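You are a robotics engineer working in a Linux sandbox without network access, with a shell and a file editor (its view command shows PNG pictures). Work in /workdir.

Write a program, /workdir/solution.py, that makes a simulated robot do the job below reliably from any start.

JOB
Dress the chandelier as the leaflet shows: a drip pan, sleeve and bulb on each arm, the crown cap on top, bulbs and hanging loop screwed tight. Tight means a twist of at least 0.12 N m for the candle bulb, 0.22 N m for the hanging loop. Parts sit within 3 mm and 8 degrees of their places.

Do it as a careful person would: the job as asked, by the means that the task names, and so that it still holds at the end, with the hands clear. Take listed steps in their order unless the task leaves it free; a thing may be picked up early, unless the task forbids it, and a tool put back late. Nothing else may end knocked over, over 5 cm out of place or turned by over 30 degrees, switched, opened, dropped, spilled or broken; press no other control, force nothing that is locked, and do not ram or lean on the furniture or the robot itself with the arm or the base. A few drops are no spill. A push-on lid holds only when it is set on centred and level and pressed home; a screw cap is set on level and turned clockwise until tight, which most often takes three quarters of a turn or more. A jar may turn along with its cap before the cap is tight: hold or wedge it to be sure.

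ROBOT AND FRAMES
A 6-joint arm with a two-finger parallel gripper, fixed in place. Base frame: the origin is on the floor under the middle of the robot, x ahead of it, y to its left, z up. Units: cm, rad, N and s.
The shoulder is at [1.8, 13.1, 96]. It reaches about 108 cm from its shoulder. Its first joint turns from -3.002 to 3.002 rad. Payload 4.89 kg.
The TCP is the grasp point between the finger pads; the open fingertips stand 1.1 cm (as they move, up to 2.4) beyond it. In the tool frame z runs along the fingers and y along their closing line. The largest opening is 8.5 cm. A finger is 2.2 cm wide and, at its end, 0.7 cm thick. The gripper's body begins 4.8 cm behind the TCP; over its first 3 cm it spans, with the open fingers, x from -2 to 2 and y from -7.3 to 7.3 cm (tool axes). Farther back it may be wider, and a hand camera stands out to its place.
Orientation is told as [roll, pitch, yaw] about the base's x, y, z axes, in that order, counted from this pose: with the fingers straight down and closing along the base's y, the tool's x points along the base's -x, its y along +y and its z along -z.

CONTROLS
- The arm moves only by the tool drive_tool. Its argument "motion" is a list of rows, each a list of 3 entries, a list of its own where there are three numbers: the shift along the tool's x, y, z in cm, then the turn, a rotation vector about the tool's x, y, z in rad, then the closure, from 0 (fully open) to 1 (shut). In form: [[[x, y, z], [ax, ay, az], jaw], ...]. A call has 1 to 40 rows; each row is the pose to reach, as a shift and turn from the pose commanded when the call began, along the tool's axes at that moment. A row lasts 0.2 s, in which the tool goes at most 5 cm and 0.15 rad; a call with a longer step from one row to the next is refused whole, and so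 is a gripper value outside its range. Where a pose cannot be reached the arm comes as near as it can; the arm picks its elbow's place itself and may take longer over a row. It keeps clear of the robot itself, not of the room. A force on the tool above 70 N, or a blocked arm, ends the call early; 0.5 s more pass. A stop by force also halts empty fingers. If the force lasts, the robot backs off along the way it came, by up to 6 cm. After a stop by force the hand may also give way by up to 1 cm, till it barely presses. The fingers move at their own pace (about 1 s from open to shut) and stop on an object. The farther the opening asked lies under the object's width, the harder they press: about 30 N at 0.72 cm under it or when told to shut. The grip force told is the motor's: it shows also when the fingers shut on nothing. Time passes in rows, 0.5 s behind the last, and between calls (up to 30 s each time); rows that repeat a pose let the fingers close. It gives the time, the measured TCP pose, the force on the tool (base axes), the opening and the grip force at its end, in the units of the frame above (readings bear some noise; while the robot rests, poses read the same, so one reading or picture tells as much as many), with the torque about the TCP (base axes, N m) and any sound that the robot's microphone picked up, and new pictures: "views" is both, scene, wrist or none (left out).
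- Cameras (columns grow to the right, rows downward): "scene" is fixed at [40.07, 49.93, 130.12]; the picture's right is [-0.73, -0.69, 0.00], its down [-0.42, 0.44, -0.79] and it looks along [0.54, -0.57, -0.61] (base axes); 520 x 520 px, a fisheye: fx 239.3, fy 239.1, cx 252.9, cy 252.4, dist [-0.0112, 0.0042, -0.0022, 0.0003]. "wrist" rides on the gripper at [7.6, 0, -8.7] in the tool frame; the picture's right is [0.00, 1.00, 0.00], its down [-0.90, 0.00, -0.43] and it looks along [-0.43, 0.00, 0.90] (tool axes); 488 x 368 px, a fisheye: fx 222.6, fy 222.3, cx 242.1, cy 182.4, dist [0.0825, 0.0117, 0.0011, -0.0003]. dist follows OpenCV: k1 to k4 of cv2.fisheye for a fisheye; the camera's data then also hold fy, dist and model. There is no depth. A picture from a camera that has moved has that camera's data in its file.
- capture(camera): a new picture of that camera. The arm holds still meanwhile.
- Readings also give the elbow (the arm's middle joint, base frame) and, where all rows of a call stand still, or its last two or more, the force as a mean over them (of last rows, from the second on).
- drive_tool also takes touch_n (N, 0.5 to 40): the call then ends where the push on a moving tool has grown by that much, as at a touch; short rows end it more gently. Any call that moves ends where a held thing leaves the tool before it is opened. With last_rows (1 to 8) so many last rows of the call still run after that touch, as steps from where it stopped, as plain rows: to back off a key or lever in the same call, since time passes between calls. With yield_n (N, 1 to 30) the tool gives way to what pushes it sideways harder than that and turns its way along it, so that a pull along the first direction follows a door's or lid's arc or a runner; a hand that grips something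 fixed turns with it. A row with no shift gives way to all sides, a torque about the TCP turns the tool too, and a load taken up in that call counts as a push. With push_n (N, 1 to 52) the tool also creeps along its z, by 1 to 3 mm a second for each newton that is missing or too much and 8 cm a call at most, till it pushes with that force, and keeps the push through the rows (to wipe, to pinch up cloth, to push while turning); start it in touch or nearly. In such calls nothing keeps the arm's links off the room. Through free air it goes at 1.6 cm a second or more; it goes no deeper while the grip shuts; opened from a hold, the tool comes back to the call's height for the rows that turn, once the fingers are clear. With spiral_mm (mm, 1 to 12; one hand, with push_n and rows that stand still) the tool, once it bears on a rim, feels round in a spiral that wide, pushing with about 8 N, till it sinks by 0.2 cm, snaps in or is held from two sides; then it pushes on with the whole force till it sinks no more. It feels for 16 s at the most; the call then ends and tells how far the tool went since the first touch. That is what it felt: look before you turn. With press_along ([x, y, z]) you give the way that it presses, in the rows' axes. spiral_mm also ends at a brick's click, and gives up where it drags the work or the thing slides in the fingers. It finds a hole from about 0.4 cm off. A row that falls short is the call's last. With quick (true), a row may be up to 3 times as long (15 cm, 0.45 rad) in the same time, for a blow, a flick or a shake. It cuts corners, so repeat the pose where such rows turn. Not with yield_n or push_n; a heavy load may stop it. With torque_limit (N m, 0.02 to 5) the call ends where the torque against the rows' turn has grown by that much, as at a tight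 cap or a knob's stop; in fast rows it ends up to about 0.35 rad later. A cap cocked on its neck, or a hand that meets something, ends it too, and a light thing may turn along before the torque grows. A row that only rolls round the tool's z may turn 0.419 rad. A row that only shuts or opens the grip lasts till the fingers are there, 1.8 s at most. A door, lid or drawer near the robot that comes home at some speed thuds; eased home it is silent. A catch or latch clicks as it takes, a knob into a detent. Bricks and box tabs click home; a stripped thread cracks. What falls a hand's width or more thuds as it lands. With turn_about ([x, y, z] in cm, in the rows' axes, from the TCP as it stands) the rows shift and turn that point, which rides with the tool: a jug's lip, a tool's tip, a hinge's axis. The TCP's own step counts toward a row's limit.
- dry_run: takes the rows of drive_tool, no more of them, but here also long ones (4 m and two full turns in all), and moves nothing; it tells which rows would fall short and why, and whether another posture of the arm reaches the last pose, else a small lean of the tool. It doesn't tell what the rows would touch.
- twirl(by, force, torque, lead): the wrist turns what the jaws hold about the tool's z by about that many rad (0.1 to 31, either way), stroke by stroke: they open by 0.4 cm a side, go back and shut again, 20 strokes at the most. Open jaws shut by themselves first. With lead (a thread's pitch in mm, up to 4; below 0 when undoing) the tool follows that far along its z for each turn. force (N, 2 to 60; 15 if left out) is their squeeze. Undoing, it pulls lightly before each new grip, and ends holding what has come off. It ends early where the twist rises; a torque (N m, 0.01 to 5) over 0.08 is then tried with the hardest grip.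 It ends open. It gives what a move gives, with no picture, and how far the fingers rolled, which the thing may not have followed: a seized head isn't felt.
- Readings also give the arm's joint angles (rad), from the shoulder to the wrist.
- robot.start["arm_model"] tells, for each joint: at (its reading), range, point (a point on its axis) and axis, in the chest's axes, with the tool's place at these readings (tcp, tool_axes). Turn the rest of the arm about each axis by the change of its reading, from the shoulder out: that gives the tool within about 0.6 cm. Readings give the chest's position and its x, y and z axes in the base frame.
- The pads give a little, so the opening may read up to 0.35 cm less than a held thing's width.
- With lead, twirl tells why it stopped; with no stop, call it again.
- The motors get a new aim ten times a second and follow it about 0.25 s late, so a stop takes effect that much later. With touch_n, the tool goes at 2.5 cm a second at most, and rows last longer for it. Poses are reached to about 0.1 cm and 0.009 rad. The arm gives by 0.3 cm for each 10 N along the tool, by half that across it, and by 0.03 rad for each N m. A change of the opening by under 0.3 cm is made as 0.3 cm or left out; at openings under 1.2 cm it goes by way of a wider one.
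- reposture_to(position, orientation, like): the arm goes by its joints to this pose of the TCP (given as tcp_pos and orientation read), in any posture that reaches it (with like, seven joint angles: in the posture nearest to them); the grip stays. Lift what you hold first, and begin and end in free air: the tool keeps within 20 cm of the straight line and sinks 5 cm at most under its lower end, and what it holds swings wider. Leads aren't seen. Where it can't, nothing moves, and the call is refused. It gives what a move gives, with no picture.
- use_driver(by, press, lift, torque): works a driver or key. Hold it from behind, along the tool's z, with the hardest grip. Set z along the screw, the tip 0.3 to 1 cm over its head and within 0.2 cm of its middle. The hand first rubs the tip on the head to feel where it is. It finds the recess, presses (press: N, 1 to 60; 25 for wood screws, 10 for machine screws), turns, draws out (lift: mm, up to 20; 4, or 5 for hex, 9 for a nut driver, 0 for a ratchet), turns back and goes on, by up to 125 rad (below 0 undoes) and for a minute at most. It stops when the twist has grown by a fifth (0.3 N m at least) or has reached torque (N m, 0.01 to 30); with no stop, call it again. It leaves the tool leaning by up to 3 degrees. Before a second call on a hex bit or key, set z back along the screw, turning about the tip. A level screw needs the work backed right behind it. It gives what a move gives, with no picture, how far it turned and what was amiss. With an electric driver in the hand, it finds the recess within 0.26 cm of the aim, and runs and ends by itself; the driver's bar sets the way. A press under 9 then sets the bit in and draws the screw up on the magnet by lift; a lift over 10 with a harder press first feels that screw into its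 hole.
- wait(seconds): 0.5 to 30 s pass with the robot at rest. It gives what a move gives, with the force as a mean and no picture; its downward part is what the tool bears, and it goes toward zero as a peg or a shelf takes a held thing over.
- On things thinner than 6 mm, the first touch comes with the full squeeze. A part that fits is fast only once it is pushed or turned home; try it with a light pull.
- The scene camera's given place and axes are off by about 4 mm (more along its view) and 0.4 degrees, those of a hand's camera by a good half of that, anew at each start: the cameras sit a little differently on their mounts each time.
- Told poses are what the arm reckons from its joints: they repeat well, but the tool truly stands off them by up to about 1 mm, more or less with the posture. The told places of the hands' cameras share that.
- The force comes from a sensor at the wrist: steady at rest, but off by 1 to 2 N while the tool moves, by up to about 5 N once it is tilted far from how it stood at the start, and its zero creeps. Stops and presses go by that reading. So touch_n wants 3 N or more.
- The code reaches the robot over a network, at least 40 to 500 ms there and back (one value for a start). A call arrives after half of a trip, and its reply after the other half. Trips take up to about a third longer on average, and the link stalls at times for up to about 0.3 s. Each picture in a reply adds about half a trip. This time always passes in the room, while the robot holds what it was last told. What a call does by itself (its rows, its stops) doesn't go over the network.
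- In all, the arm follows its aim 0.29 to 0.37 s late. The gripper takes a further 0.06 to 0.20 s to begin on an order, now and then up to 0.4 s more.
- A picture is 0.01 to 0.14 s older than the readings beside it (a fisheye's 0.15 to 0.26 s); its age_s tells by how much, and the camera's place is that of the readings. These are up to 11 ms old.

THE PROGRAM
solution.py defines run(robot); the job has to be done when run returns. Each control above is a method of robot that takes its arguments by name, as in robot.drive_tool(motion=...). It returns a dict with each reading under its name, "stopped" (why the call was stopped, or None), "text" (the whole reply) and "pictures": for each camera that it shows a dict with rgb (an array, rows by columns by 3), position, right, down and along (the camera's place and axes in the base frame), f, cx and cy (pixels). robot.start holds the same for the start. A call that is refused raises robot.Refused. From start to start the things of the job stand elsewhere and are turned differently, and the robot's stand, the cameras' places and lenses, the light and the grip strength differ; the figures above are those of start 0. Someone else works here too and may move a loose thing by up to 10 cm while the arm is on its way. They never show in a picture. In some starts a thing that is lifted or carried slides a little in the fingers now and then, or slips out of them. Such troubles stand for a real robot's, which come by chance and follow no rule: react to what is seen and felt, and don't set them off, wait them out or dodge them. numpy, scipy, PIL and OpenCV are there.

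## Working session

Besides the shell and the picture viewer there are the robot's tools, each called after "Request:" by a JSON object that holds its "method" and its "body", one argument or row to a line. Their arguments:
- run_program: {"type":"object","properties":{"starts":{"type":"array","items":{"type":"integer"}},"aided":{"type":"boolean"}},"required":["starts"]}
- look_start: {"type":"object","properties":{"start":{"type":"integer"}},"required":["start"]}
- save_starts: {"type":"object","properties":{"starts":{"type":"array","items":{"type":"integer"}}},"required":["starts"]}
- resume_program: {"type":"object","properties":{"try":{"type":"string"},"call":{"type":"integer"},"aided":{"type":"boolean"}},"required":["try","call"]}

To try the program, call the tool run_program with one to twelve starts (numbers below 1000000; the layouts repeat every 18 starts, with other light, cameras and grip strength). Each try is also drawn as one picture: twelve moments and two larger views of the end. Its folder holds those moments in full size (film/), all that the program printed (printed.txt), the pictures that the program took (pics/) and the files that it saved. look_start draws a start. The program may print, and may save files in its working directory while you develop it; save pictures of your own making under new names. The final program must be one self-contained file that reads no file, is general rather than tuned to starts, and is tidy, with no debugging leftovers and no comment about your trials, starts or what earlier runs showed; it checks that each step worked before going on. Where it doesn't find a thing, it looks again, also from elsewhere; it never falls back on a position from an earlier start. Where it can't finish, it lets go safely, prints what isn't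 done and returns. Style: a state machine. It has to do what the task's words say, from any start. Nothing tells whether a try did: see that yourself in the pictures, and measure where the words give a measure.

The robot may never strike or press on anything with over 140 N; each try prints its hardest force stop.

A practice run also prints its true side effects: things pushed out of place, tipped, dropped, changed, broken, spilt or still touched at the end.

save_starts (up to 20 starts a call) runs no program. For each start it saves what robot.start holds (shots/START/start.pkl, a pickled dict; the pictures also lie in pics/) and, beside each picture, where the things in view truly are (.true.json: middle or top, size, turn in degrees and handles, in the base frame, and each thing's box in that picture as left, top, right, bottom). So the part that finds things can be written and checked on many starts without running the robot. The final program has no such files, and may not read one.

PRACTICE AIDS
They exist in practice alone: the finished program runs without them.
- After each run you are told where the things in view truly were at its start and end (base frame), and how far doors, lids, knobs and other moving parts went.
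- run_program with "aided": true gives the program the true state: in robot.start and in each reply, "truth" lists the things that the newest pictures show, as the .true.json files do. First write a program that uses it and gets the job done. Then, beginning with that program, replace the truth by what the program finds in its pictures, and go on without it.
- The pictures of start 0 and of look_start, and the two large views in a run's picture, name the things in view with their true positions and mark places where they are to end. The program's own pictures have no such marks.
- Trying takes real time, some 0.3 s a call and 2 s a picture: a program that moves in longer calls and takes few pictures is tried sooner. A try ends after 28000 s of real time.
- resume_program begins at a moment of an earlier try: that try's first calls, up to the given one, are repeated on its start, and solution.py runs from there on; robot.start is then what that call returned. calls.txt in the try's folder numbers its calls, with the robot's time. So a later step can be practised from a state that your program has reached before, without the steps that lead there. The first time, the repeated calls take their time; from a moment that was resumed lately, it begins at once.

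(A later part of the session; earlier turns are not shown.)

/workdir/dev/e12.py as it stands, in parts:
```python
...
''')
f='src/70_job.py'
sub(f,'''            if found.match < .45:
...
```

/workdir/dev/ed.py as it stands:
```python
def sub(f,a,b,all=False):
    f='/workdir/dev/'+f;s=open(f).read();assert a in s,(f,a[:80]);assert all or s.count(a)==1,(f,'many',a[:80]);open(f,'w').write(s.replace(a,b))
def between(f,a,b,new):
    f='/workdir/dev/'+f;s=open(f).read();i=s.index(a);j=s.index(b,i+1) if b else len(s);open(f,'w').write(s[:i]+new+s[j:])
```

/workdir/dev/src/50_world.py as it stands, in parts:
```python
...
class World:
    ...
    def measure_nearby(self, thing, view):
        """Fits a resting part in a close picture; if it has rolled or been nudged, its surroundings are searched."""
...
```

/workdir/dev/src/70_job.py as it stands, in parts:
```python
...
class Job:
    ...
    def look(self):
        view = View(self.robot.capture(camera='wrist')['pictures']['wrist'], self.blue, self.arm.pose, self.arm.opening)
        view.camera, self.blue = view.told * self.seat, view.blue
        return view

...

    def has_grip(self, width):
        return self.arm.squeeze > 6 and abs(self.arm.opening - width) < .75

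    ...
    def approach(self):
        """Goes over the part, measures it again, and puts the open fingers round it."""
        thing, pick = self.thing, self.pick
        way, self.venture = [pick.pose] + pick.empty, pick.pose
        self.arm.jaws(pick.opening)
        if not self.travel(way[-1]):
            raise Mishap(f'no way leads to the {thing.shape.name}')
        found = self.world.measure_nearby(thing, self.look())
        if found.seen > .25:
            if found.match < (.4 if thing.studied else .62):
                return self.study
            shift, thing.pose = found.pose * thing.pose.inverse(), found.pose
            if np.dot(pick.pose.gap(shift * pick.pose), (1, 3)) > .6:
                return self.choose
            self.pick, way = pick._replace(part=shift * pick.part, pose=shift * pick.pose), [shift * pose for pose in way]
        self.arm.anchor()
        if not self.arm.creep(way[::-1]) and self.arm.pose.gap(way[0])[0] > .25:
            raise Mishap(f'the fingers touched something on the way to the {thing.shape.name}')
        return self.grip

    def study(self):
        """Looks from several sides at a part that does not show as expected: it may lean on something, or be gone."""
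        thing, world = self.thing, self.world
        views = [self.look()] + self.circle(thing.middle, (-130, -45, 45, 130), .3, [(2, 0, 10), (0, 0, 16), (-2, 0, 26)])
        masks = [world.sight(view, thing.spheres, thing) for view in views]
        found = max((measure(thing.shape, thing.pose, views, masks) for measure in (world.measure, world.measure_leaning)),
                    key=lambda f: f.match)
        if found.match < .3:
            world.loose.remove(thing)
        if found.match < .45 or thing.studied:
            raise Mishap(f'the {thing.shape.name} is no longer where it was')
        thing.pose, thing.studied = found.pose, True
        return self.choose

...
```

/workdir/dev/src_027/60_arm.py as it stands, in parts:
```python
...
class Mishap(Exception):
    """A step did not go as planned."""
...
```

Request:
{"method": "run_program", "body": {
  "starts": [54,55,56,57,58,59],
  "aided": true
}}

```text
start 54: the program ran to its end; ended at 1189 s after 371 calls; force stops 0; side effects: ch crown was dropped, not set down; picture: runs/028_start54/film.png
truly, at the start (base frame, cm): drip pan middle [74.1, 38.3, 74.8], turned 22.0 degrees; candle sleeve middle [65.7, 52.6, 77.5], turned 155.0 degrees; drip pan middle [61.1, 44.2, 74.8], turned 63.0 degrees; candle sleeve middle [64.7, 33.7, 77.5], turned 41.0 degrees; drip pan middle [72.0, 17.9, 74.8], turned -120.0 degrees; candle sleeve middle [59.8, 7.2, 77.5], turned 122.0 degrees; drip pan middle [50.2, 2.8, 74.8], turned -33.0 degrees; candle sleeve middle [79.3, 46.2, 77.5], turned 66.0 degrees; crown cap middle [57.8, -41.5, 74.7], turned -30.0 degrees; candle bulb middle [82.3, -11.0, 75.7], turned 140.0 degrees; candle bulb middle [51.7, -18.1, 75.7], turned 154.0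 degrees; candle bulb middle [77.1, -8.8, 75.7], turned 31.0 degrees; candle bulb middle [87.5, 2.5, 75.7], turned 97.0 degrees; hanging loop middle [73.4, -39.2, 75.0], turned -5.0 degrees
truly, at the end (base frame, cm): drip pan middle [61.7, -4.9, 83.6], turned 21.0 degrees; candle sleeve middle [65.7, 52.6, 77.5], turned 155.0 degrees; drip pan middle [81.4, 14.9, 83.6], turned 86.0 degrees; candle sleeve middle [64.7, 33.7, 77.5], turned 41.0 degrees; drip pan middle [61.6, 14.9, 83.6], turned -119.0 degrees; candle sleeve middle [59.8, 7.2, 77.5], turned 122.0 degrees; drip pan middle [81.5, -4.9, 83.6], turned -12.0 degrees; candle sleeve middle [79.3, 46.2, 77.5], turned 66.0 degrees; crown cap middle [60.4, -47.7, 74.7], turned -65.0 degrees; candle bulb middle [82.3, -11.0, 75.7], turned 140.0 degrees; candle bulb middle [85.6, -34.1, 75.7], turned -6.0 degrees; candle bulb middle [62.6, -30.8, 75.7], turned 42.0 degrees; candle bulb middle [95.9, -1.2, 75.7], turned 4.0 degrees; hanging loop middle [73.4, -39.2, 75.0], turned -5.0 degrees
carry: dropped
carry: dropped
carry: dropped
carry: dropped
carry: dropped
Not done: a candle sleeve is not on.
Not done: a candle sleeve is not on.
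Not done: a candle sleeve is not on.
Not done: a candle sleeve is not on.
Not done: a candle bulb is not on.
Not done: a candle bulb is not on.
Not done: a candle bulb is not on.
Not done: a candle bulb is not on.
Not done: a crown cap is not on.
Not done: a hanging loop is not on.

start 55: the program ran to its end; ended at 1690 s after 566 calls; force stops 0; side effects: ch crown was dropped, not set down; picture: runs/028_start55/film.png
truly, at the start (base frame, cm): drip pan middle [89.8, -12.5, 74.8], turned -174.0 degrees; candle sleeve middle [88.2, -4.1, 77.5], turned -40.0 degrees; drip pan middle [63.7, -14.8, 74.8], turned -127.0 degrees; candle sleeve middle [64.4, -0.5, 77.5], turned -115.0 degrees; drip pan middle [78.8, 1.1, 74.8], turned -28.0 degrees; candle sleeve middle [66.3, -22.7, 77.5], turned -162.0 degrees; drip pan middle [39.2, -58.2, 74.8], turned 102.0 degrees; candle sleeve middle [50.2, -18.1, 77.5], turned 10.0 degrees; crown cap middle [58.9, -70.2, 74.7], turned -17.0 degrees; candle bulb middle [52.8, -24.8, 75.7], turned 120.0 degrees; candle bulb middle [66.2, -43.4, 75.7], turned -1.0 degrees; candle bulb middle [43.8, -66.3, 75.7], turned -160.0 degrees; candle bulb middle [23.0, -45.2, 75.7], turned 162.0 degrees; hanging loop middle [49.5, -40.1, 75.0], turned 146.0 degrees
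truly, at the end (base frame, cm): drip pan middle [47.2, -32.8, 83.6], turned -176.0 degrees; candle sleeve middle [88.2, -4.1, 77.5], turned -40.0 degrees; drip pan middle [61.2, -18.8, 83.6], turned -105.0 degrees; candle sleeve middle [64.4, -0.5, 77.5], turned -115.0 degrees; drip pan middle [61.2, -46.9, 83.6], turned -27.0 degrees; candle sleeve middle [66.3, -22.7, 77.5], turned -162.0 degrees; drip pan middle [75.1, -32.9, 83.6], turned 105.0 degrees; candle sleeve middle [50.2, -18.1, 77.5], turned 10.0 degrees; crown cap middle [64.8, -60.4, 74.7], turned -34.0 degrees; candle bulb middle [18.4, -57.9, 75.7], turned -160.0 degrees; candle bulb middle [26.9, -66.5, 75.7], turned -22.0 degrees; candle bulb middle [45.7, -69.1, 75.7], turned -55.0 degrees; candle bulb middle [23.0, -45.2, 75.7], turned 162.0 degrees; hanging loop middle [73.5, -45.4, 75.0], turned 5.0 degrees
carry: dropped
carry: dropped
carry: dropped
carry: dropped
carry: dropped
carry: dropped
carry: dropped
carry: dropped
carry: dropped
Not done: a candle sleeve is not on.
Not done: a candle sleeve is not on.
Not done: a candle sleeve is not on.
Not done: a candle sleeve is not on.
Not done: a candle bulb is not on.
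Not done: a candle bulb is not on.
Not done: a candle bulb is not on.
Not done: a candle bulb is not on.
Not done: a crown cap is not on.
Not done: a hanging loop is not on.

start 56: the program ran to its end; ended at 2245 s after 735 calls; force stops 0; side effects: ch crown was dropped, not set down; picture: runs/028_start56/film.png
truly, at the start (base frame, cm): drip pan middle [79.5, 15.4, 74.8], turned -10.0 degrees; candle sleeve middle [69.4, -5.3, 77.5], turned -115.0 degrees; drip pan middle [71.9, -14.0, 74.8], turned -77.0 degrees; candle sleeve middle [85.1, -19.7, 77.5], turned 162.0 degrees; drip pan middle [95.8, 4.2, 74.8], turned -98.0 degrees; candle sleeve middle [93.3, 12.1, 77.5], turned 30.0 degrees; drip pan middle [23.0, -33.8, 74.8], turned 136.0 degrees; candle sleeve middle [58.3, -7.3, 77.5], turned -37.0 degrees; crown cap middle [36.0, -44.2, 74.7], turned 5.0 degrees; candle bulb middle [57.6, -32.0, 75.7], turned -32.0 degrees; candle bulb middle [75.0, -27.6, 75.7], turned 37.0 degrees; candle bulb middle [28.5, -40.1, 75.7], turned -86.0 degrees; candle bulb middle [66.7, -29.2, 75.7], turned 144.0 degrees; hanging loop middle [52.8, -57.5, 75.0], turned -22.0 degrees
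truly, at the end (base frame, cm): drip pan middle [47.2, -18.7, 83.6], turned 7.0 degrees; candle sleeve middle [69.4, -5.3, 77.5], turned -115.0 degrees; drip pan middle [75.1, -18.8, 83.6], turned 68.0 degrees; candle sleeve middle [85.1, -19.7, 77.5], turned 162.0 degrees; drip pan middle [61.1, -4.7, 83.6], turned -99.0 degrees; candle sleeve middle [93.3, 12.1, 77.5], turned 30.0 degrees; drip pan middle [61.2, -32.7, 83.6], turned -126.0 degrees; candle sleeve middle [58.3, -7.3, 77.5], turned -37.0 degrees; crown cap middle [45.9, -70.0, 74.7], turned -5.0 degrees; candle bulb middle [64.9, -47.9, 75.7], turned 67.0 degrees; candle bulb middle [75.0, -27.6, 75.7], turned 37.0 degrees; candle bulb middle [31.1, -33.1, 75.7], turned -32.0 degrees; candle bulb middle [36.1, -58.8, 75.7], turned -156.0 degrees; hanging loop middle [52.8, -57.5, 75.0], turned -22.0 degrees
grip: stopped in row 6: the held thing left the tool; the commanded pose is now the measured one
carry: dropped
carry: dropped
carry: dropped
carry: dropped
carry: dropped
carry: stopped in row 20: the held thing left the tool; the commanded pose is now the measured one
carry: dropped
study: the drip pan is no longer where it was
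carry: dropped
carry: stopped in row 14: the held thing left the tool; the commanded pose is now the measured one
carry: dropped
Not done: a candle sleeve is not on.
Not done: a candle sleeve is not on.
Not done: a candle sleeve is not on.
Not done: a candle sleeve is not on.
Not done: a candle bulb is not on.
Not done: a candle bulb is not on.
Not done: a candle bulb is not on.
Not done: a candle bulb is not on.
Not done: a crown cap is not on.
Not done: a hanging loop is not on.

start 57: the program ran to its end; ended at 1347 s after 453 calls; force stops 0; side effects: ch crown was dropped, not set down; picture: runs/028_start57/film.png
truly, at the start (base frame, cm): drip pan middle [71.4, 65.3, 74.8], turned 129.0 degrees; candle sleeve middle [57.0, 38.5, 75.1], turned 131.0 degrees; drip pan middle [82.0, 53.6, 74.8], turned -129.0 degrees; candle sleeve middle [51.7, 42.0, 77.5], turned 160.0 degrees; drip pan middle [61.0, 58.5, 74.8], turned -149.0 degrees; candle sleeve middle [55.0, 68.0, 77.5], turned 79.0 degrees; drip pan middle [60.9, -16.8, 74.8], turned 18.0 degrees; candle sleeve middle [81.6, 43.5, 78.7], turned 172.0 degrees; crown cap middle [68.8, 16.1, 74.7], turned -115.0 degrees; candle bulb middle [80.2, 23.0, 75.7], turned -53.0 degrees; candle bulb middle [89.4, 21.1, 75.7], turned -177.0 degrees; candle bulb middle [60.9, -6.1, 75.7], turned 50.0 degrees; candle bulb middle [55.3, 10.0, 75.7], turned -26.0 degrees; hanging loop middle [90.7, 6.0, 75.0], turned 157.0 degrees
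truly, at the end (base frame, cm): drip pan middle [61.6, 34.9, 83.6], turned 139.0 degrees; candle sleeve middle [57.0, 38.5, 75.1], turned 131.0 degrees; drip pan middle [81.4, 34.9, 83.6], turned -88.0 degrees; candle sleeve middle [51.7, 42.0, 77.5], turned 160.0 degrees; drip pan middle [61.6, 15.0, 83.6], turned -44.0 degrees; candle sleeve middle [55.0, 68.0, 77.5], turned 79.0 degrees; drip pan middle [81.4, 15.0, 83.6], turned 9.0 degrees; candle sleeve middle [81.6, 43.5, 78.7], turned 172.0 degrees; crown cap middle [66.6, -24.8, 74.7], turned -38.0 degrees; candle bulb middle [80.2, 23.0, 75.7], turned -53.0 degrees; candle bulb middle [92.5, -10.6, 75.7], turned 45.0 degrees; candle bulb middle [60.9, -6.1, 75.7], turned 50.0 degrees; candle bulb middle [76.9, -14.1, 75.7], turned 44.0 degrees; hanging loop middle [90.7, 6.0, 75.0], turned 157.0 degrees
carry: dropped
carry: dropped
carry: dropped
carry: dropped
grip: stopped in row 9: the held thing left the tool; the commanded pose is now the measured one
grip: stopped in row 11: the held thing left the tool; the commanded pose is now the measured one
carry: dropped
carry: dropped
Not done: a candle sleeve is not on.
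Not done: a candle sleeve is not on.
Not done: a candle sleeve is not on.
Not done: a candle sleeve is not on.
Not done: a candle bulb is not on.
Not done: a candle bulb is not on.
Not done: a candle bulb is not on.
Not done: a candle bulb is not on.
Not done: a crown cap is not on.
Not done: a hanging loop is not on.

start 58: the program ran to its end; ended at 1529 s after 549 calls; force stops 0; side effects: ch crown was dropped, not set down; picture: runs/028_start58/film.png
truly, at the start (base frame, cm): drip pan middle [90.7, -14.5, 74.8], turned -131.0 degrees; candle sleeve middle [69.9, -37.8, 77.5], turned -82.0 degrees; drip pan middle [87.0, 5.7, 74.8], turned 175.0 degrees; candle sleeve middle [78.2, -6.1, 77.5], turned 166.0 degrees; drip pan middle [50.5, -25.5, 74.8], turned 61.0 degrees; candle sleeve middle [63.6, -1.9, 77.5], turned -62.0 degrees; drip pan middle [24.9, -60.5, 74.8], turned -14.0 degrees; candle sleeve middle [65.9, -21.1, 77.5], turned 122.0 degrees; crown cap middle [60.2, -61.6, 74.7], turned -130.0 degrees; candle bulb middle [36.5, -27.4, 75.7], turned 73.0 degrees; candle bulb middle [39.7, -58.6, 75.7], turned -112.0 degrees; candle bulb middle [45.5, -18.2, 75.7], turned -121.0 degrees; candle bulb middle [42.2, -36.7, 75.7], turned -13.0 degrees; hanging loop middle [54.5, -42.5, 75.0], turned -138.0 degrees
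truly, at the end (base frame, cm): drip pan middle [61.1, -18.9, 83.6], turned -124.0 degrees; candle sleeve middle [69.9, -37.8, 77.5], turned -82.0 degrees; drip pan middle [61.1, -47.0, 83.6], turned -174.0 degrees; candle sleeve middle [78.2, -6.1, 77.5], turned 166.0 degrees; drip pan middle [47.2, -32.8, 83.6], turned 62.0 degrees; candle sleeve middle [63.6, -1.9, 77.5], turned -62.0 degrees; drip pan middle [75.2, -32.8, 83.6], turned -17.0 degrees; candle sleeve middle [65.9, -21.1, 77.5], turned 122.0 degrees; crown cap middle [65.6, -54.9, 74.7], turned -125.0 degrees; candle bulb middle [36.5, -27.4, 75.7], turned 73.0 degrees; candle bulb middle [39.7, -58.6, 75.7], turned -112.0 degrees; candle bulb middle [45.5, -18.2, 75.7], turned -121.0 degrees; candle bulb middle [50.1, -73.0, 75.7], turned 47.0 degrees; hanging loop middle [35.4, -71.0, 75.0], turned 20.0 degrees
carry: dropped
carry: dropped
carry: dropped
carry: dropped
carry: dropped
grip: the fingers missed the crown cap
carry: dropped
carry: dropped
carry: dropped
Not done: a candle sleeve is not on.
Not done: a candle sleeve is not on.
Not done: a candle sleeve is not on.
Not done: a candle sleeve is not on.
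Not done: a candle bulb is not on.
Not done: a candle bulb is not on.
Not done: a candle bulb is not on.
Not done: a candle bulb is not on.
Not done: a crown cap is not on.
Not done: a hanging loop is not on.

start 59: the program ran to its end; ended at 1822 s after 638 calls; force stops 0; side effects: ch crown was dropped, not set down; picture: runs/028_start59/film.png
truly, at the start (base frame, cm): drip pan middle [34.1, 14.7, 74.8], turned 159.0 degrees; candle sleeve middle [70.5, 14.4, 77.5], turned -76.0 degrees; drip pan middle [45.6, 28.1, 74.8], turned -52.0 degrees; candle sleeve middle [73.6, 6.8, 75.1], turned -59.0 degrees; drip pan middle [48.6, -3.0, 74.8], turned 100.0 degrees; candle sleeve middle [60.1, -12.6, 77.5], turned -51.0 degrees; drip pan middle [61.2, -21.4, 74.8], turned 49.0 degrees; candle sleeve middle [63.7, 6.9, 77.5], turned 139.0 degrees; crown cap middle [82.3, 5.0, 74.7], turned 45.0 degrees; candle bulb middle [77.3, -8.7, 75.7], turned 111.0 degrees; candle bulb middle [96.9, -24.3, 75.7], turned -38.0 degrees; candle bulb middle [95.0, -36.3, 75.7], turned 154.0 degrees; candle bulb middle [61.2, 3.7, 75.7], turned 101.0 degrees; hanging loop middle [81.5, -28.6, 75.0], turned -15.0 degrees
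truly, at the end (base frame, cm): drip pan middle [82.2, -2.5, 83.6], turned 165.0 degrees; drip pan middle [68.2, 11.6, 83.6], turned -44.0 degrees; candle sleeve middle [73.6, 6.8, 75.1], turned -59.0 degrees; drip pan middle [68.2, -16.4, 83.6], turned -23.0 degrees; candle sleeve middle [60.1, -12.6, 77.5], turned -51.0 degrees; drip pan middle [54.2, -2.5, 83.6], turned 70.0 degrees; candle sleeve middle [63.7, 6.9, 77.5], turned 139.0 degrees; crown cap middle [81.1, 18.2, 74.7], turned 79.0 degrees; candle bulb middle [77.3, -8.7, 75.7], turned 111.0 degrees; candle bulb middle [96.9, -24.3, 75.7], turned -38.0 degrees; candle bulb middle [95.0, -36.3, 75.7], turned 154.0 degrees; candle bulb middle [42.6, 39.7, 75.7], turned 100.0 degrees; hanging loop middle [81.5, -28.6, 75.0], turned -15.0 degrees
carry: dropped
carry: dropped
carry: dropped
carry: dropped
carry: stopped in row 7: the held thing left the tool; the commanded pose is now the measured one
carry: dropped
carry: stopped in row 15: the held thing left the tool; the commanded pose is now the measured one
carry: dropped
carry: dropped
carry: dropped
carry: stopped in row 7: the held thing left the tool; the commanded pose is now the measured one
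carry: dropped
Not done: a candle sleeve is not on.
Not done: a candle sleeve is not on.
Not done: a candle sleeve is not on.
Not done: a candle sleeve is not on.
Not done: a candle bulb is not on.
Not done: a candle bulb is not on.
Not done: a candle bulb is not on.
Not done: a candle bulb is not on.
Not done: a crown cap is not on.
Not done: a hanging loop is not on.
```

```bash
cd /workdir/dev; for s in 54 55 56 57 58 59; do echo "--- $s"; grep -E "^DROP|^ODD|MISHAP|studied|== study|pick aside=True.*w (5.55|4.7)" ../runs/028_start$s/log.txt | grep -v "Mishap('dropped" | cut -c1-150 | sed 's/drip pan/pan/;s/crown cap/cap/' | awk '!/^DROP/{print} /^DROP/{printf "D-%s ",$2}' ; done
```

```text
--- 54
   pick aside=True cost 0.8 h 0.7 w 4.7 pitch 0 open 6.5 at [ 58.   -41.56  74.62]
D-cap    pick aside=True cost 0.8 h 0.7 w 4.7 pitch 0 open 6.5 at [ 58.51 -44.68  74.62]
D-cap    pick aside=True cost 0.8 h 0.7 w 4.7 pitch 0 open 6.5 at [ 58.29 -38.7   74.62]
D-cap D-pan D-pan --- 55
   pick aside=True cost 0.8 h 0.7 w 4.7 pitch 0 open 6.5 at [ 58.92 -70.31  74.62]
D-cap    pick aside=True cost 0.8 h 0.7 w 4.7 pitch 0 open 6.5 at [ 60.37 -64.78  74.62]
D-pan    pick aside=True cost 0.8 h 0.7 w 4.7 pitch 0 open 6.5 at [ 62.9  -64.53  74.62]
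D-pan    pick aside=True cost 0.8 h 0.7 w 4.7 pitch 0 open 6.5 at [ 63.   -64.51  74.62]
D-cap    pick aside=True cost 0.8 h 0.7 w 4.7 pitch 0 open 6.5 at [ 61.57 -60.    74.62]
D-pan    pick aside=True cost 0.8 h 0.7 w 4.7 pitch 0 open 6.5 at [ 65.13 -62.41  74.62]
D-cap D-pan D-pan D-pan --- 56
   pick aside=True cost 0.8 h 0.7 w 4.7 pitch 0 open 6.5 at [ 35.82 -44.21  74.62]
!! MISHAP grip Mishap('stopped in row 6: the held thing left the tool; the commanded pose is now the measured one')
   pick aside=True cost 0.8 h 0.7 w 4.7 pitch 0 open 6.5 at [ 35.66 -44.14  74.62]
   pick aside=True cost 4.4 h 1.3 w 5.55 pitch -47 open 6.2 at [ 71.78 -14.12  74.96]
D-pan ODD pan [79.5, 15.4, 74.8] 0 d 19.8 pic 62
   pick aside=True cost 0.8 h 0.7 w 4.7 pitch 0 open 6.5 at [ 45.59 -71.59  74.62]
D-cap ODD pan [79.5, 15.4, 74.8] 0 d 19.8 pic 78
   pick aside=True cost 0.8 h 0.7 w 4.7 pitch 0 open 6.5 at [ 45.36 -69.31  74.62]
D-cap ODD pan [95.8, 4.2, 74.8] 0 d 19.8 pic 94
   pick aside=True cost 0.8 h 0.7 w 4.7 pitch 0 open 6.5 at [ 44.37 -70.1   74.62]
D-cap ODD pan [95.8, 4.2, 74.8] 0 d 19.8 pic 110
D-pan ODD pan [95.8, 4.2, 74.8] 0 d 19.8 pic 126
ODD pan [95.8, 4.2, 74.8] 0 d 19.8 pic 142
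D-pan ODD pan [24.4, -45.8, 90.2] 20 d 53.4 pic 158
== study call 456 clock 1393.1 pan fitted 1 
!! MISHAP study Mishap('the pan is no longer where it was')
ODD pan [75.5, -41.6, 74.8] 0 d 24.4 pic 182
ODD pan [24.4, -45.8, 90.2] 20 d 18.2 pic 182
D-pan ODD pan [79.5, 15.4, 74.8] 0 d 5.1 pic 198
ODD pan [75.5, -41.6, 74.8] 0 d 24.4 pic 198
ODD pan [24.4, -45.8, 90.2] 20 d 18.2 pic 198
ODD pan [79.5, 15.4, 74.8] 0 d 2.1 pic 214
ODD pan [75.5, -41.6, 74.8] 0 d 24.4 pic 214
ODD pan [24.4, -45.8, 90.2] 20 d 18.2 pic 214
D-pan ODD pan [79.5, 15.4, 74.8] 0 d 1.0 pic 235
ODD pan [75.5, -41.6, 74.8] 0 d 24.4 pic 235
ODD pan [95.8, 4.2, 74.8] 0 d 19.2 pic 235
ODD pan [24.4, -45.8, 90.2] 20 d 18.2 pic 235
   pick aside=True cost 1.9 h 0.4 w 5.55 pitch 40 open 7.3 at [ 15.71 -50.33  74.64]
--- 57
   pick aside=True cost 3.5 h 0.7 w 4.7 pitch 21 open 5.4 at [68.79 16.14 74.62]
D-cap    pick aside=True cost 0.8 h 0.7 w 4.7 pitch 0 open 6.5 at [ 74.67 -21.65  74.62]
D-cap    pick aside=True cost 0.8 h 0.7 w 4.7 pitch 0 open 6.5 at [ 68.72 -23.01  74.62]
D-cap D-pan !! MISHAP grip Mishap('stopped in row 9: the held thing left the tool; the commanded pose is now the measured one')
!! MISHAP grip Mishap('stopped in row 11: the held thing left the tool; the commanded pose is now the measured one')
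D-pan D-pan --- 58
   pick aside=True cost 0.8 h 0.7 w 4.7 pitch 0 open 6.5 at [ 60.12 -61.58  74.62]
D-pan    pick aside=True cost 0.8 h 0.7 w 4.7 pitch 0 open 6.5 at [ 65.03 -62.37  74.62]
D-pan    pick aside=True cost 0.8 h 0.7 w 4.7 pitch 0 open 6.5 at [ 64.94 -62.39  74.62]
D-cap    pick aside=True cost 0.8 h 0.7 w 4.7 pitch 0 open 6.5 at [ 62.23 -58.51  74.62]
D-pan    pick aside=True cost 0.8 h 0.7 w 4.7 pitch 0 open 6.5 at [ 64.91 -62.44  74.62]
D-cap    pick aside=True cost 0.8 h 0.7 w 4.7 pitch 0 open 6.5 at [ 62.84 -62.32  74.62]
!! MISHAP grip Mishap('the fingers missed the cap')
   pick aside=True cost 0.8 h 0.7 w 4.7 pitch 0 open 6.5 at [ 69.72 -57.8   74.62]
D-cap D-pan D-pan --- 59
   pick aside=True cost 2.8 h 0.7 w 4.7 pitch 10 open 6.5 at [82.26  5.11 74.62]
D-pan    pick aside=True cost 0.8 h 0.7 w 4.7 pitch 0 open 6.5 at [84.97 18.54 74.62]
D-cap    pick aside=True cost 1.7 h 0.7 w 4.7 pitch -10 open 6.5 at [81.78 14.17 74.62]
D-cap    pick aside=True cost 1.7 h 0.7 w 4.7 pitch -10 open 6.5 at [83.42 17.11 74.62]
D-cap D-pan D-pan D-pan D-pan !! MISHAP carry Mishap('stopped in row 7: the held thing left the tool; the commanded pose is now the measured one')
ODD pan [55.5, 36.2, 74.9] 179 d 0.2 pic 188
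== study call 529 clock 1501.6 pan fitted 3 
   studied [55.56 36.28 74.87] 179.0 T[55.5, 36.2, 74.9] 177.0 179 d=[-0.06 -0.08  0.19]
   pick aside=True cost 2.7 h 0.4 w 5.55 pitch 40 open 7.3 at [55.56 36.28 74.71]
D-pan 
```

```bash
cd /workdir/dev; grep -n -B14 -A8 "== study" ../runs/028_start56/log.txt | cut -c1-220; echo; grep -B16 "fingers missed" ../runs/028_start58/log.txt | cut -c1-220; echo;  grep -A40 "== study" ../runs/028_start59/log.txt | cut -c1-200
```

```text
429-   #447 n3 touch_ [ 75.2  -18.89  92.55] e [ 0.05 -0.02 -0.03] [0 1 0] F [ 0.6  0.  -0.2] T [ 0.05  0.07 -0.03] w 5.52 17.7 
430-   #448 n18 touch_ [ 75.13 -18.88  90.58] e [-0.02 -0.01  0.  ] [0 1 0] F [ 0.5  0.5 -0.3] T [-0.06  0.02 -0.05] w 5.52 17.8 
431-   #449 n16 touch_ [ 75.16 -18.82  86.2 ] e [0.01 0.05 0.  ] [0 1 0] F [ 0.1  0.8 -0.3] T [-0.07  0.03 -0.04] w 5.52 17.4 
432-   #450 n3 [ 75.16 -18.82  86.19] e [ 0.01  0.05 -0.01] [0 1 0] F [ 0.1  0.6 -0.4] T [-0.05  0.02 -0.04] w 7.16 0.1 
433-   #451 n12 touch_ [ 75.14 -18.81  91.23] e [-0.02  0.07  0.03] [2 0 0] F [-0.1  0.2  0. ] T [ 0.02 -0.01 -0.06] w 7.16 0.1 
434-== check call 451 clock 1381.0 drip pan fitted 1 
435-   post pic162 drip pan match 0.86 seen 0.83 at [ 75.11 -18.88  83.65] moved [ 0.02 -0.04  0.05] [-0.  -0.1  0. ] T[75.5, -41.6, 74.8] 68.0 0 d=[  0.39 -22.72  -8.85]
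436-== choose call 452 clock 1381.0 drip pan fitted 1 
437-== approach call 452 clock 1381.0 drip pan fitted 1 
438-   pick aside=False cost 0.7 h 1.3 w 5.55 pitch 0 open 7.3 at [ 75.42 -41.74  74.92]
439-   #453 n3 [ 75.13 -18.81  91.21] e [-0.03  0.07  0.01] [0 1 0] F [0.  0.4 0. ] T [-0.01  0.   -0.05] w 7.43 0.0 
440-   #454 n7 [ 75.09 -18.85  98.24] e [-0.04 -0.04  0.03] [ 2 -1  0] F [ 0.7  0.5 -0.5] T [-0.03  0.12 -0.05] w 7.48 0.0 
441-   #455 n31 [ 75.4  -41.85  81.76] e [-0.01 -0.08  0.02] [-3  0 -2] F [0.1 0.5 0.2] T [-0.03  0.02 -0.04] w 7.43 0.1 
442-   near pic163 drip pan match 0.00 seen 1.00 at [ 75.41 -41.74  74.76] moved [-0.01  0.   -0.  ] [-0. -0. -0.] T[75.5, -41.6, 74.8] 68.0 0 d=[0.09 0.14 0.04]
443:== study call 456 clock 1393.1 drip pan fitted 1 
444-   #458 n29 [ 76.46 -41.53  85.09] e [0.01 0.04 0.02] [ 6 -4 -2] F [0.7 1.8 0.1] T [-0.21  0.09  0.02] w 7.43 0.1 
445-   #460 n37 [ 75.32 -40.68  85.05] e [-0.02  0.02 -0.02] [-7 -1  1] F [ 1.8 -0.3 -0.1] T [ 0.04  0.27 -0.15] w 7.43 0.1 
446-   #462 n21 [ 74.42 -41.86  85.1 ] e [ 0.04 -0.03  0.03] [3 0 3] F [ 0.1 -1.1 -0.2] T [0.2  0.02 0.01] w 7.43 0.1 
447-   #464 n34 [ 75.35 -42.84  85.07] e [-0.06 -0.05  0.  ] [ 0  2 -3] F [-1.1  0.9 -0.7] T [-0.03 -0.18 -0.09] w 7.43 0.1 
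448-!! MISHAP study Mishap('the drip pan is no longer where it was')
449-== recover call 465 clock 1424.2 drip pan fitted 1 
450-== survey call 465 clock 1424.2 drip pan fitted 1 
451-   #466 n3 [ 75.35 -42.83  85.06] e [-0.06 -0.04 -0.01] [ 0  2 -3] F [-1.2  0.8 -0.5] T [-0.03 -0.21 -0.1 ] w 8.53 0.1 

   #328 n3 [ 13.91 -74.55 108.97] e [ 0.07  0.07 -0.03] [ 2  0 -2] F [-0.9  0.7  0.8] T [-0.12 -0.14  0.01] w 8.51 0.0 
   #330 n9 [ 31.67 -70.46 108.99] e [ 0.02  0.05 -0.01] [-5  0  6] F [-1.4 -0.3  0.6] T [ 0.02 -0.2   0.01] w 8.51 0.1 
   #332 n9 [ 47.93 -62.26 109.01] e [-0.01 -0.05  0.01] [-1 -1 -6] F [-0.8 -0.7  1. ] T [ 0.07 -0.14  0.02] w 8.51 0.1 
   seat [-0.02 -0.04  0.  ] [-1.8   0.68  6.14] chandelier [ 61.13 -32.88  74.  ] loose 13 pics 111 awkward []
   cpu 13
== choose call 333 clock 939.5 crown cap fitted 1 
== approach call 333 clock 939.5 crown cap fitted 1 
   pick aside=True cost 0.8 h 0.7 w 4.7 pitch 0 open 6.5 at [ 62.84 -62.32  74.62]
   #334 n3 [ 47.91 -62.26 109.01] e [-0.03 -0.05  0.01] [-1 -1 -6] F [-0.5 -0.4  0.9] T [ 0.03 -0.09  0.02] w 6.53 0.0 
   #335 n27 [ 62.75 -62.2   81.78] e [-0.09  0.12 -0.12] [9 3 3] F [-0.7  0.2  0.3] T [-0.06 -0.12  0.02] w 6.53 0.1 
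   near pic112 crown cap match 0.70 seen 1.00 at [ 63.04 -62.32  74.75] moved [ 0.19 -0.    0.  ] [0. 0. 0.] T[63.0, -62.4, 74.7] -116.0 0 d=[-0.04 -0.08 -0.05]
   #337 n17 touch_ [ 63.05 -62.28  76.41] e [0.01 0.04 0.01] [-4 -3  3] F [0.1 0.  0.3] T [-0.04 -0.01  0.01] w 6.53 0.0 
== grip call 337 clock 964.7 crown cap fitted 1 
   near pic113 crown cap match 0.01 seen 1.00 at [ 63.07 -62.24  74.75] moved [0.03 0.09 0.  ] [-0. -0.  0.] T[69.8, -57.9, 74.7] -117.0 0 d=[ 6.73  4.34 -0.05]
   #339 n3 [ 63.05 -62.28  76.42] e [0.01 0.04 0.02] [-4 -3  3] F [-0.6 -0.1  0.4] T [-0.03 -0.1   0.01] w 4.32 0.0 
   #340 n3 [ 63.05 -62.28  76.42] e [0.01 0.04 0.02] [-4 -3  3] F [-0.4 -0.3  0.6] T [ 0.01 -0.08  0.01] w 3.92 0.1 
!! MISHAP grip Mishap('the fingers missed the crown cap')

== study call 529 clock 1501.6 drip pan fitted 3 
   #531 n28 [55.86 37.24 85.12] e [ 0.   -0.07  0.02] [ 5 -1 -7] F [ 0.  -0.2 -0.7] T [0.03 0.02 0.  ] w 7.33 0.1 
   #533 n26 [54.59 36.77 85.06] e [-0.    0.08 -0.04] [-2  3 -1] F [ 0.6  0.2 -0.4] T [-0.03  0.03 -0.02] w 7.33 0.0 
   #535 n23 [55.22 35.31 85.15] e [ 0.04 -0.02  0.05] [-2 -6  2] F [0.3 0.1 0.2] T [-0.05  0.03 -0.01] w 7.33 0.0 
   #537 n26 [56.52 35.81 85.04] e [ 0.02 -0.03 -0.06] [ 5  5 -3] F [0.1 0.4 0.6] T [-0.03  0.04 -0.01] w 7.33 0.1 
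   studied [55.56 36.28 74.87] 179.0 T[55.5, 36.2, 74.9] 177.0 179 d=[-0.06 -0.08  0.19]
== choose call 538 clock 1527.4 drip pan fitted 3 
== approach call 538 clock 1527.4 drip pan fitted 3 
   pick aside=True cost 2.7 h 0.4 w 5.55 pitch 40 open 7.3 at [55.56 36.28 74.71]
   #539 n3 [56.52 35.82 85.03] e [ 0.02 -0.02 -0.07] [ 5  5 -3] F [0.1 0.3 0.4] T [-0.01  0.04 -0.01] w 7.33 0.1 
   #540 n39 [53.29 34.42 86.96] e [-0.02 -0.01  0.01] [-4 -2  2] F [-0.3  0.2 -0.4] T [-0.03 -0.11 -0.04] w 7.33 0.0 
   #541 n8 [51.29 33.66 88.89] e [-0.03 -0.   -0.01] [-5  2  7] F [ 0.1  0.2 -0.6] T [-0.03 -0.11 -0.02] w 7.33 0.1 
   #542 n11 [51.26 33.65 81.93] e [-0.06 -0.01  0.03] [-5  2  7] F [-1.8  0.   0.7] T [-0.07 -0.21 -0.09] w 7.33 0.1 
   near pic195 drip pan match 0.79 seen 1.00 at [55.5  36.28 74.87] moved [-0.06  0.   -0.  ] [-0. -0.  0.] T[55.5, 36.2, 74.9] 177.0 179 d=[ 0.   -0.08  0.03]
   #544 n21 touch_ [55.06 35.96 76.48] e [ 0.04 -0.02  0.01] [ 6 -3 -3] F [-1.2 -0.8  0.5] T [ 0.02 -0.17  0.  ] w 7.33 0.0 
== grip call 544 clock 1550.0 drip pan fitted 3 
   near pic196 drip pan match 0.55 seen 1.00 at [55.48 36.23 74.87] moved [-0.02 -0.05 -0.  ] [ 0. -0.  0.] T[55.5, 36.2, 74.9] 177.0 179 d=[ 0.02 -0.03  0.03]
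   #546 n3 [55.06 35.96 76.5 ] e [ 0.04 -0.02  0.03] [ 6 -3 -3] F [-1.  -0.4  0. ] T [-0.01 -0.19 -0.03] w 5.58 18.1 
   #547 n14 touch_ [55.09 35.96 82.58] e [ 0.07 -0.02  0.01] [ 6 -3 -3] F [-0.6 -0.4 -1.1] T [ 0.03 -0.19 -0.01] w 5.58 18.0 
== carry call 547 clock 1556.7 drip pan fitted 3 
   #548 n9 [55.04 35.95 89.61] e [-0.05 -0.01  0.03] [0 0 0] F [-0.8  0.3 -0.7] T [-0.06 -0.19 -0.08] w 5.58 17.9 
   #549 n39 [44.57 26.46 85.97] e [-0.03 -0.    0.08] [-4  4 -4] F [-0.6  0.   0.3] T [ 0.   -0.01 -0.12] w 5.58 17.8 
   #550 n11 [43.34 25.43 90.83] e [-0.05  0.05  0.09] [-3  3 -1] F [-0.8  0.2  1. ] T [-0.1  -0.04 -0.12] w 5.58 17.8 
   #551 n9 [43.37 25.47 83.84] e [-0.02  0.09  0.1 ] [-3  3 -1] F [-0.7 -0.8  1.1] T [-0.05 -0.03 -0.19] w 5.58 17.6 
== set_down call 551 clock 1573.6 drip pan fitted 3 
   #552 n14 touch_ [43.35 25.42 78.78] e [-0.04  0.04  0.04] [-3  3 -1] F [-0.9 -1.1  0.8] T [ 0.01 -0.02 -0.23] w 5.58 17.8 
   #553 n14 touch_ [43.35 25.41 77.47] e [-0.04  0.03  0.03] [-3  3 -1] F [-0.5  0.1  0.9] T [-0.08 -0.02 -0.11] w 5.58 18.0 
   #554 n3 [43.35 25.41 77.48] e [-0.04  0.03  0.04] [-3  3 -1] F [-0.5  0.2  0.9] T [-0.05 -0.01 -0.11] w 7.22 0.1 
   #555 n13 touch_ [43.31 25.39 82.97] e [-0.08  0.01  0.03] [-3  3 -1] F [-0.6 -0.5  0.7] T [ 0.03  0.02 -0.18] w 7.22 0.0 
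== survey call 555 clock 1586.0 drip pan fitted 3 
   #556 n3 [43.31 25.39 82.97] e [-0.08  0.01  0.03] [-3  3 -1] F [-0.6 -0.4  0.7] T [ 0.03  0.02 -0.16] w 8.5 0.1 
   #557 n39 [43.65 32.41 99.05] e [-0.05  0.03  0.05] [-2 -2  2] F [ 0.4  0.  -0.5] T [ 0.04  0.13 -0.02] w 8.5 0.0 
   #558 n15 [ 42.72  35.5  109.03] e [0.02 0.07 0.03] [ 0 -3  2] F [-0.1  0.2 -0.5] T [-0.01  0.   -0.01] w 8.5 0.1 
   #560 n13 [ 26.78  46.58 109.02] e [ 0.03 -0.01  0.02] [-4 -1 -5] F [-0.5  1.3 -0.3] T [-0.17 -0.06  0.  ] w 8.5 0.0 
   #562 n40 [ 47.92  62.22 109.01] e [-0.03  0.04  0.01] [4 1 1] F [-0.1 -0.2  0.4] T [ 0.05 -0.02 -0.01] w 8.5 0.1 
   #564 n9 [ 61.77  50.17 108.98] e [ 0.02 -0.01 -0.02] [-3  0 -2] F [-0.1  0.  -0.5] T [-0.01  0.   -0.01] w 8.5 0.1 
   #566 n9 [ 72.28  35.21 108.93] e [ 0.05 -0.   -0.07] [7 6 3] F [-0.1  0.5 -0.4] T [-0.08  0.02  0.  ] w 8.5 0.1 
   #568 n9 [ 78.76  18.19 109.13] e [-0.02  0.05  0.13] [ 1 -3 -2] F [-0.4  0.7  0.5] T [-0.09 -0.04  0.  ] w 8.5 0.0 
   #570 n9 [ 80.97  -0.02 109.05] e [-0.04 -0.02  0.05] [-7 -7  2] F [-0.4  1.1  0. ] T [-0.15 -0.05 -0.01] w 8.5 0.0 
   #572 n10 [ 78.77 -18.1  109.04] e [-0.01  0.04  0.04] [5 3 2] F [-0.1  0.8  0. ] T [-0.11 -0.01 -0.01] w 8.5 0.0 
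   #574 n9 [ 72.17 -35.2  109.03] e [-0.06  0.01  0.03] [-1  3 -1] F [0.5 1.1 0.1] T [-0.14  0.09  0.  ] w 8.5 0.0 
```

```bash
cd /workdir/dev; cat > e13.py <<'E'
from ed import *
f='src/70_job.py'
sub(f,'''    def has_grip(self, width):''','''    def sight_part(self):
        """Measures the part on the table in a new picture; if nothing of it shows there, it is struck off."""
        found = self.world.measure_nearby(self.thing, self.look())
        if found.seen > .5 and found.match < .15:
            self.world.loose.remove(self.thing)
            raise Mishap(f'the {self.thing.shape.name} is no longer where it was')
        return found

    def has_grip(self, width):''')
sub(f,"found = self.world.measure_nearby(thing, self.look())","found = self.sight_part()",all=True)
sub(f,'''        if found.match < .3:
            world.loose.remove(thing)
        if found.match < .45 or thing.studied:
            raise Mishap(f'the {thing.shape.name} is no longer where it was')''','''        if found.match < .3:
            world.loose.remove(thing)
        if found.match < .45 or thing.studied:
            raise Mishap(f'the {thing.shape.name} cannot be made out')''')
sub(f,"it may lean on something, or be gone.","it may lean on something.")
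E
python3 e13.py; cat mock0.py | head -40; cat p1.py; python3 p0.py; cat truth.py
```

```text
import pickle,runpy,numpy as np,sys,os
from scipy.spatial.transform import Rotation as Rot
ns=runpy.run_path('/workdir/solution.py');Pose=ns['Pose']
class R:
    class Refused(Exception):pass
    def __init__(s,i):
        s.start=pickle.load(open(f'/workdir/shots/{i}/start.pkl','rb'));s.A=ns['Arm'](s);s.P=s.A.pose;s.K=ns['Kinematics'](s.start)
    def drive_tool(s,motion,**k):
        prev=s.P;assert len(motion)<=40
        for r in motion:
            P=s.P*Pose(np.array(r[0]),ns['turn'](r[1]));d,a=prev.gap(P);assert d<=5 and a<=.15;prev=P
        s.P=P;r=dict(s.start);r['tcp_pos']=P.p;r['orientation']=Rot.from_matrix(P.R@np.diag([-1,1,-1.])).as_euler('xyz');r['joint angles']=np.insert(s.K.solve([P])[0][0],2,0);return r
    def capture(s,camera): return {'pictures':s.start['pictures']}
os.chdir('/tmp')
for i in range(18): ns['run'](R(i))
from p0 import *
def kin(i):return Kinematics(pickle.load(open(f'/workdir/shots/{i}/start.pkl','rb')))
def sim(i):
    W=world_pkl(i);P=Planner(kin(i),W);t0=time.time();o=f'{i}:'
    for shape in ORDER:
        c=[t for t in W.loose if t.shape is shape]
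        ps=[p for p in (P.fetch(t) for t in c) if p] or [p for p in (P.fetch(t,True) for t in c) if p]
        if not ps:
            t=c[0];o+=f" [{shape.name.split()[1]} NONE picks={len(P.picks(t,fine=True))} at {t.middle.round(0)}]";spot=W.posts(shape)[0]
        else:
            p=min(ps,key=lambda p:p.cost);t=p.thing;d=P.deliveries(t,p.pose.inverse()*p.part,p.grip.width,W.posts(shape))[0];spot=d.spot
            e,l=P.leave(p);r=P.space(t).route(l[-1],d.look,p.grip.width,placed(p.pose.inverse(),t.spheres))
            o+=f" {shape.name.split()[1][0]}{p.pitch:.0f}/{p.cost:.1f}"+('' if r else 'NOROUTE')
        W.loose.remove(t);t.pose=Pose(spot+UP*MOUNTS[shape].home,np.eye(3));W.fitted.append(t)
    print(o,f'{time.time()-t0:.0f}s',flush=True)
if __name__=='__main__':
    for i in eval(sys.argv[1]):sim(i)
import json
def truth(i,root='shots'):
    T={}
    for c in ['scene','wrist']:
        for t in json.load(open(f'/workdir/{root}/{i}/pics/000_{c}.true.json'))['things']:
            T[(t['name'],tuple(t['centre']))]=t
    return sorted(T.values(),key=lambda t:t['name'])
if __name__=='__main__':
  for i in range(18):
    T=truth(i)
    print(i,len(T),' '.join(f"{t['name'].split()[1][:2]}({t['centre'][0]:.0f},{t['centre'][1]:.0f},{t['centre'][2]:.1f}|{t['tilt']})" for t in T))
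  print(set((t['name'],tuple(t['size'])) for i in range(18) for t in truth(i)))
```

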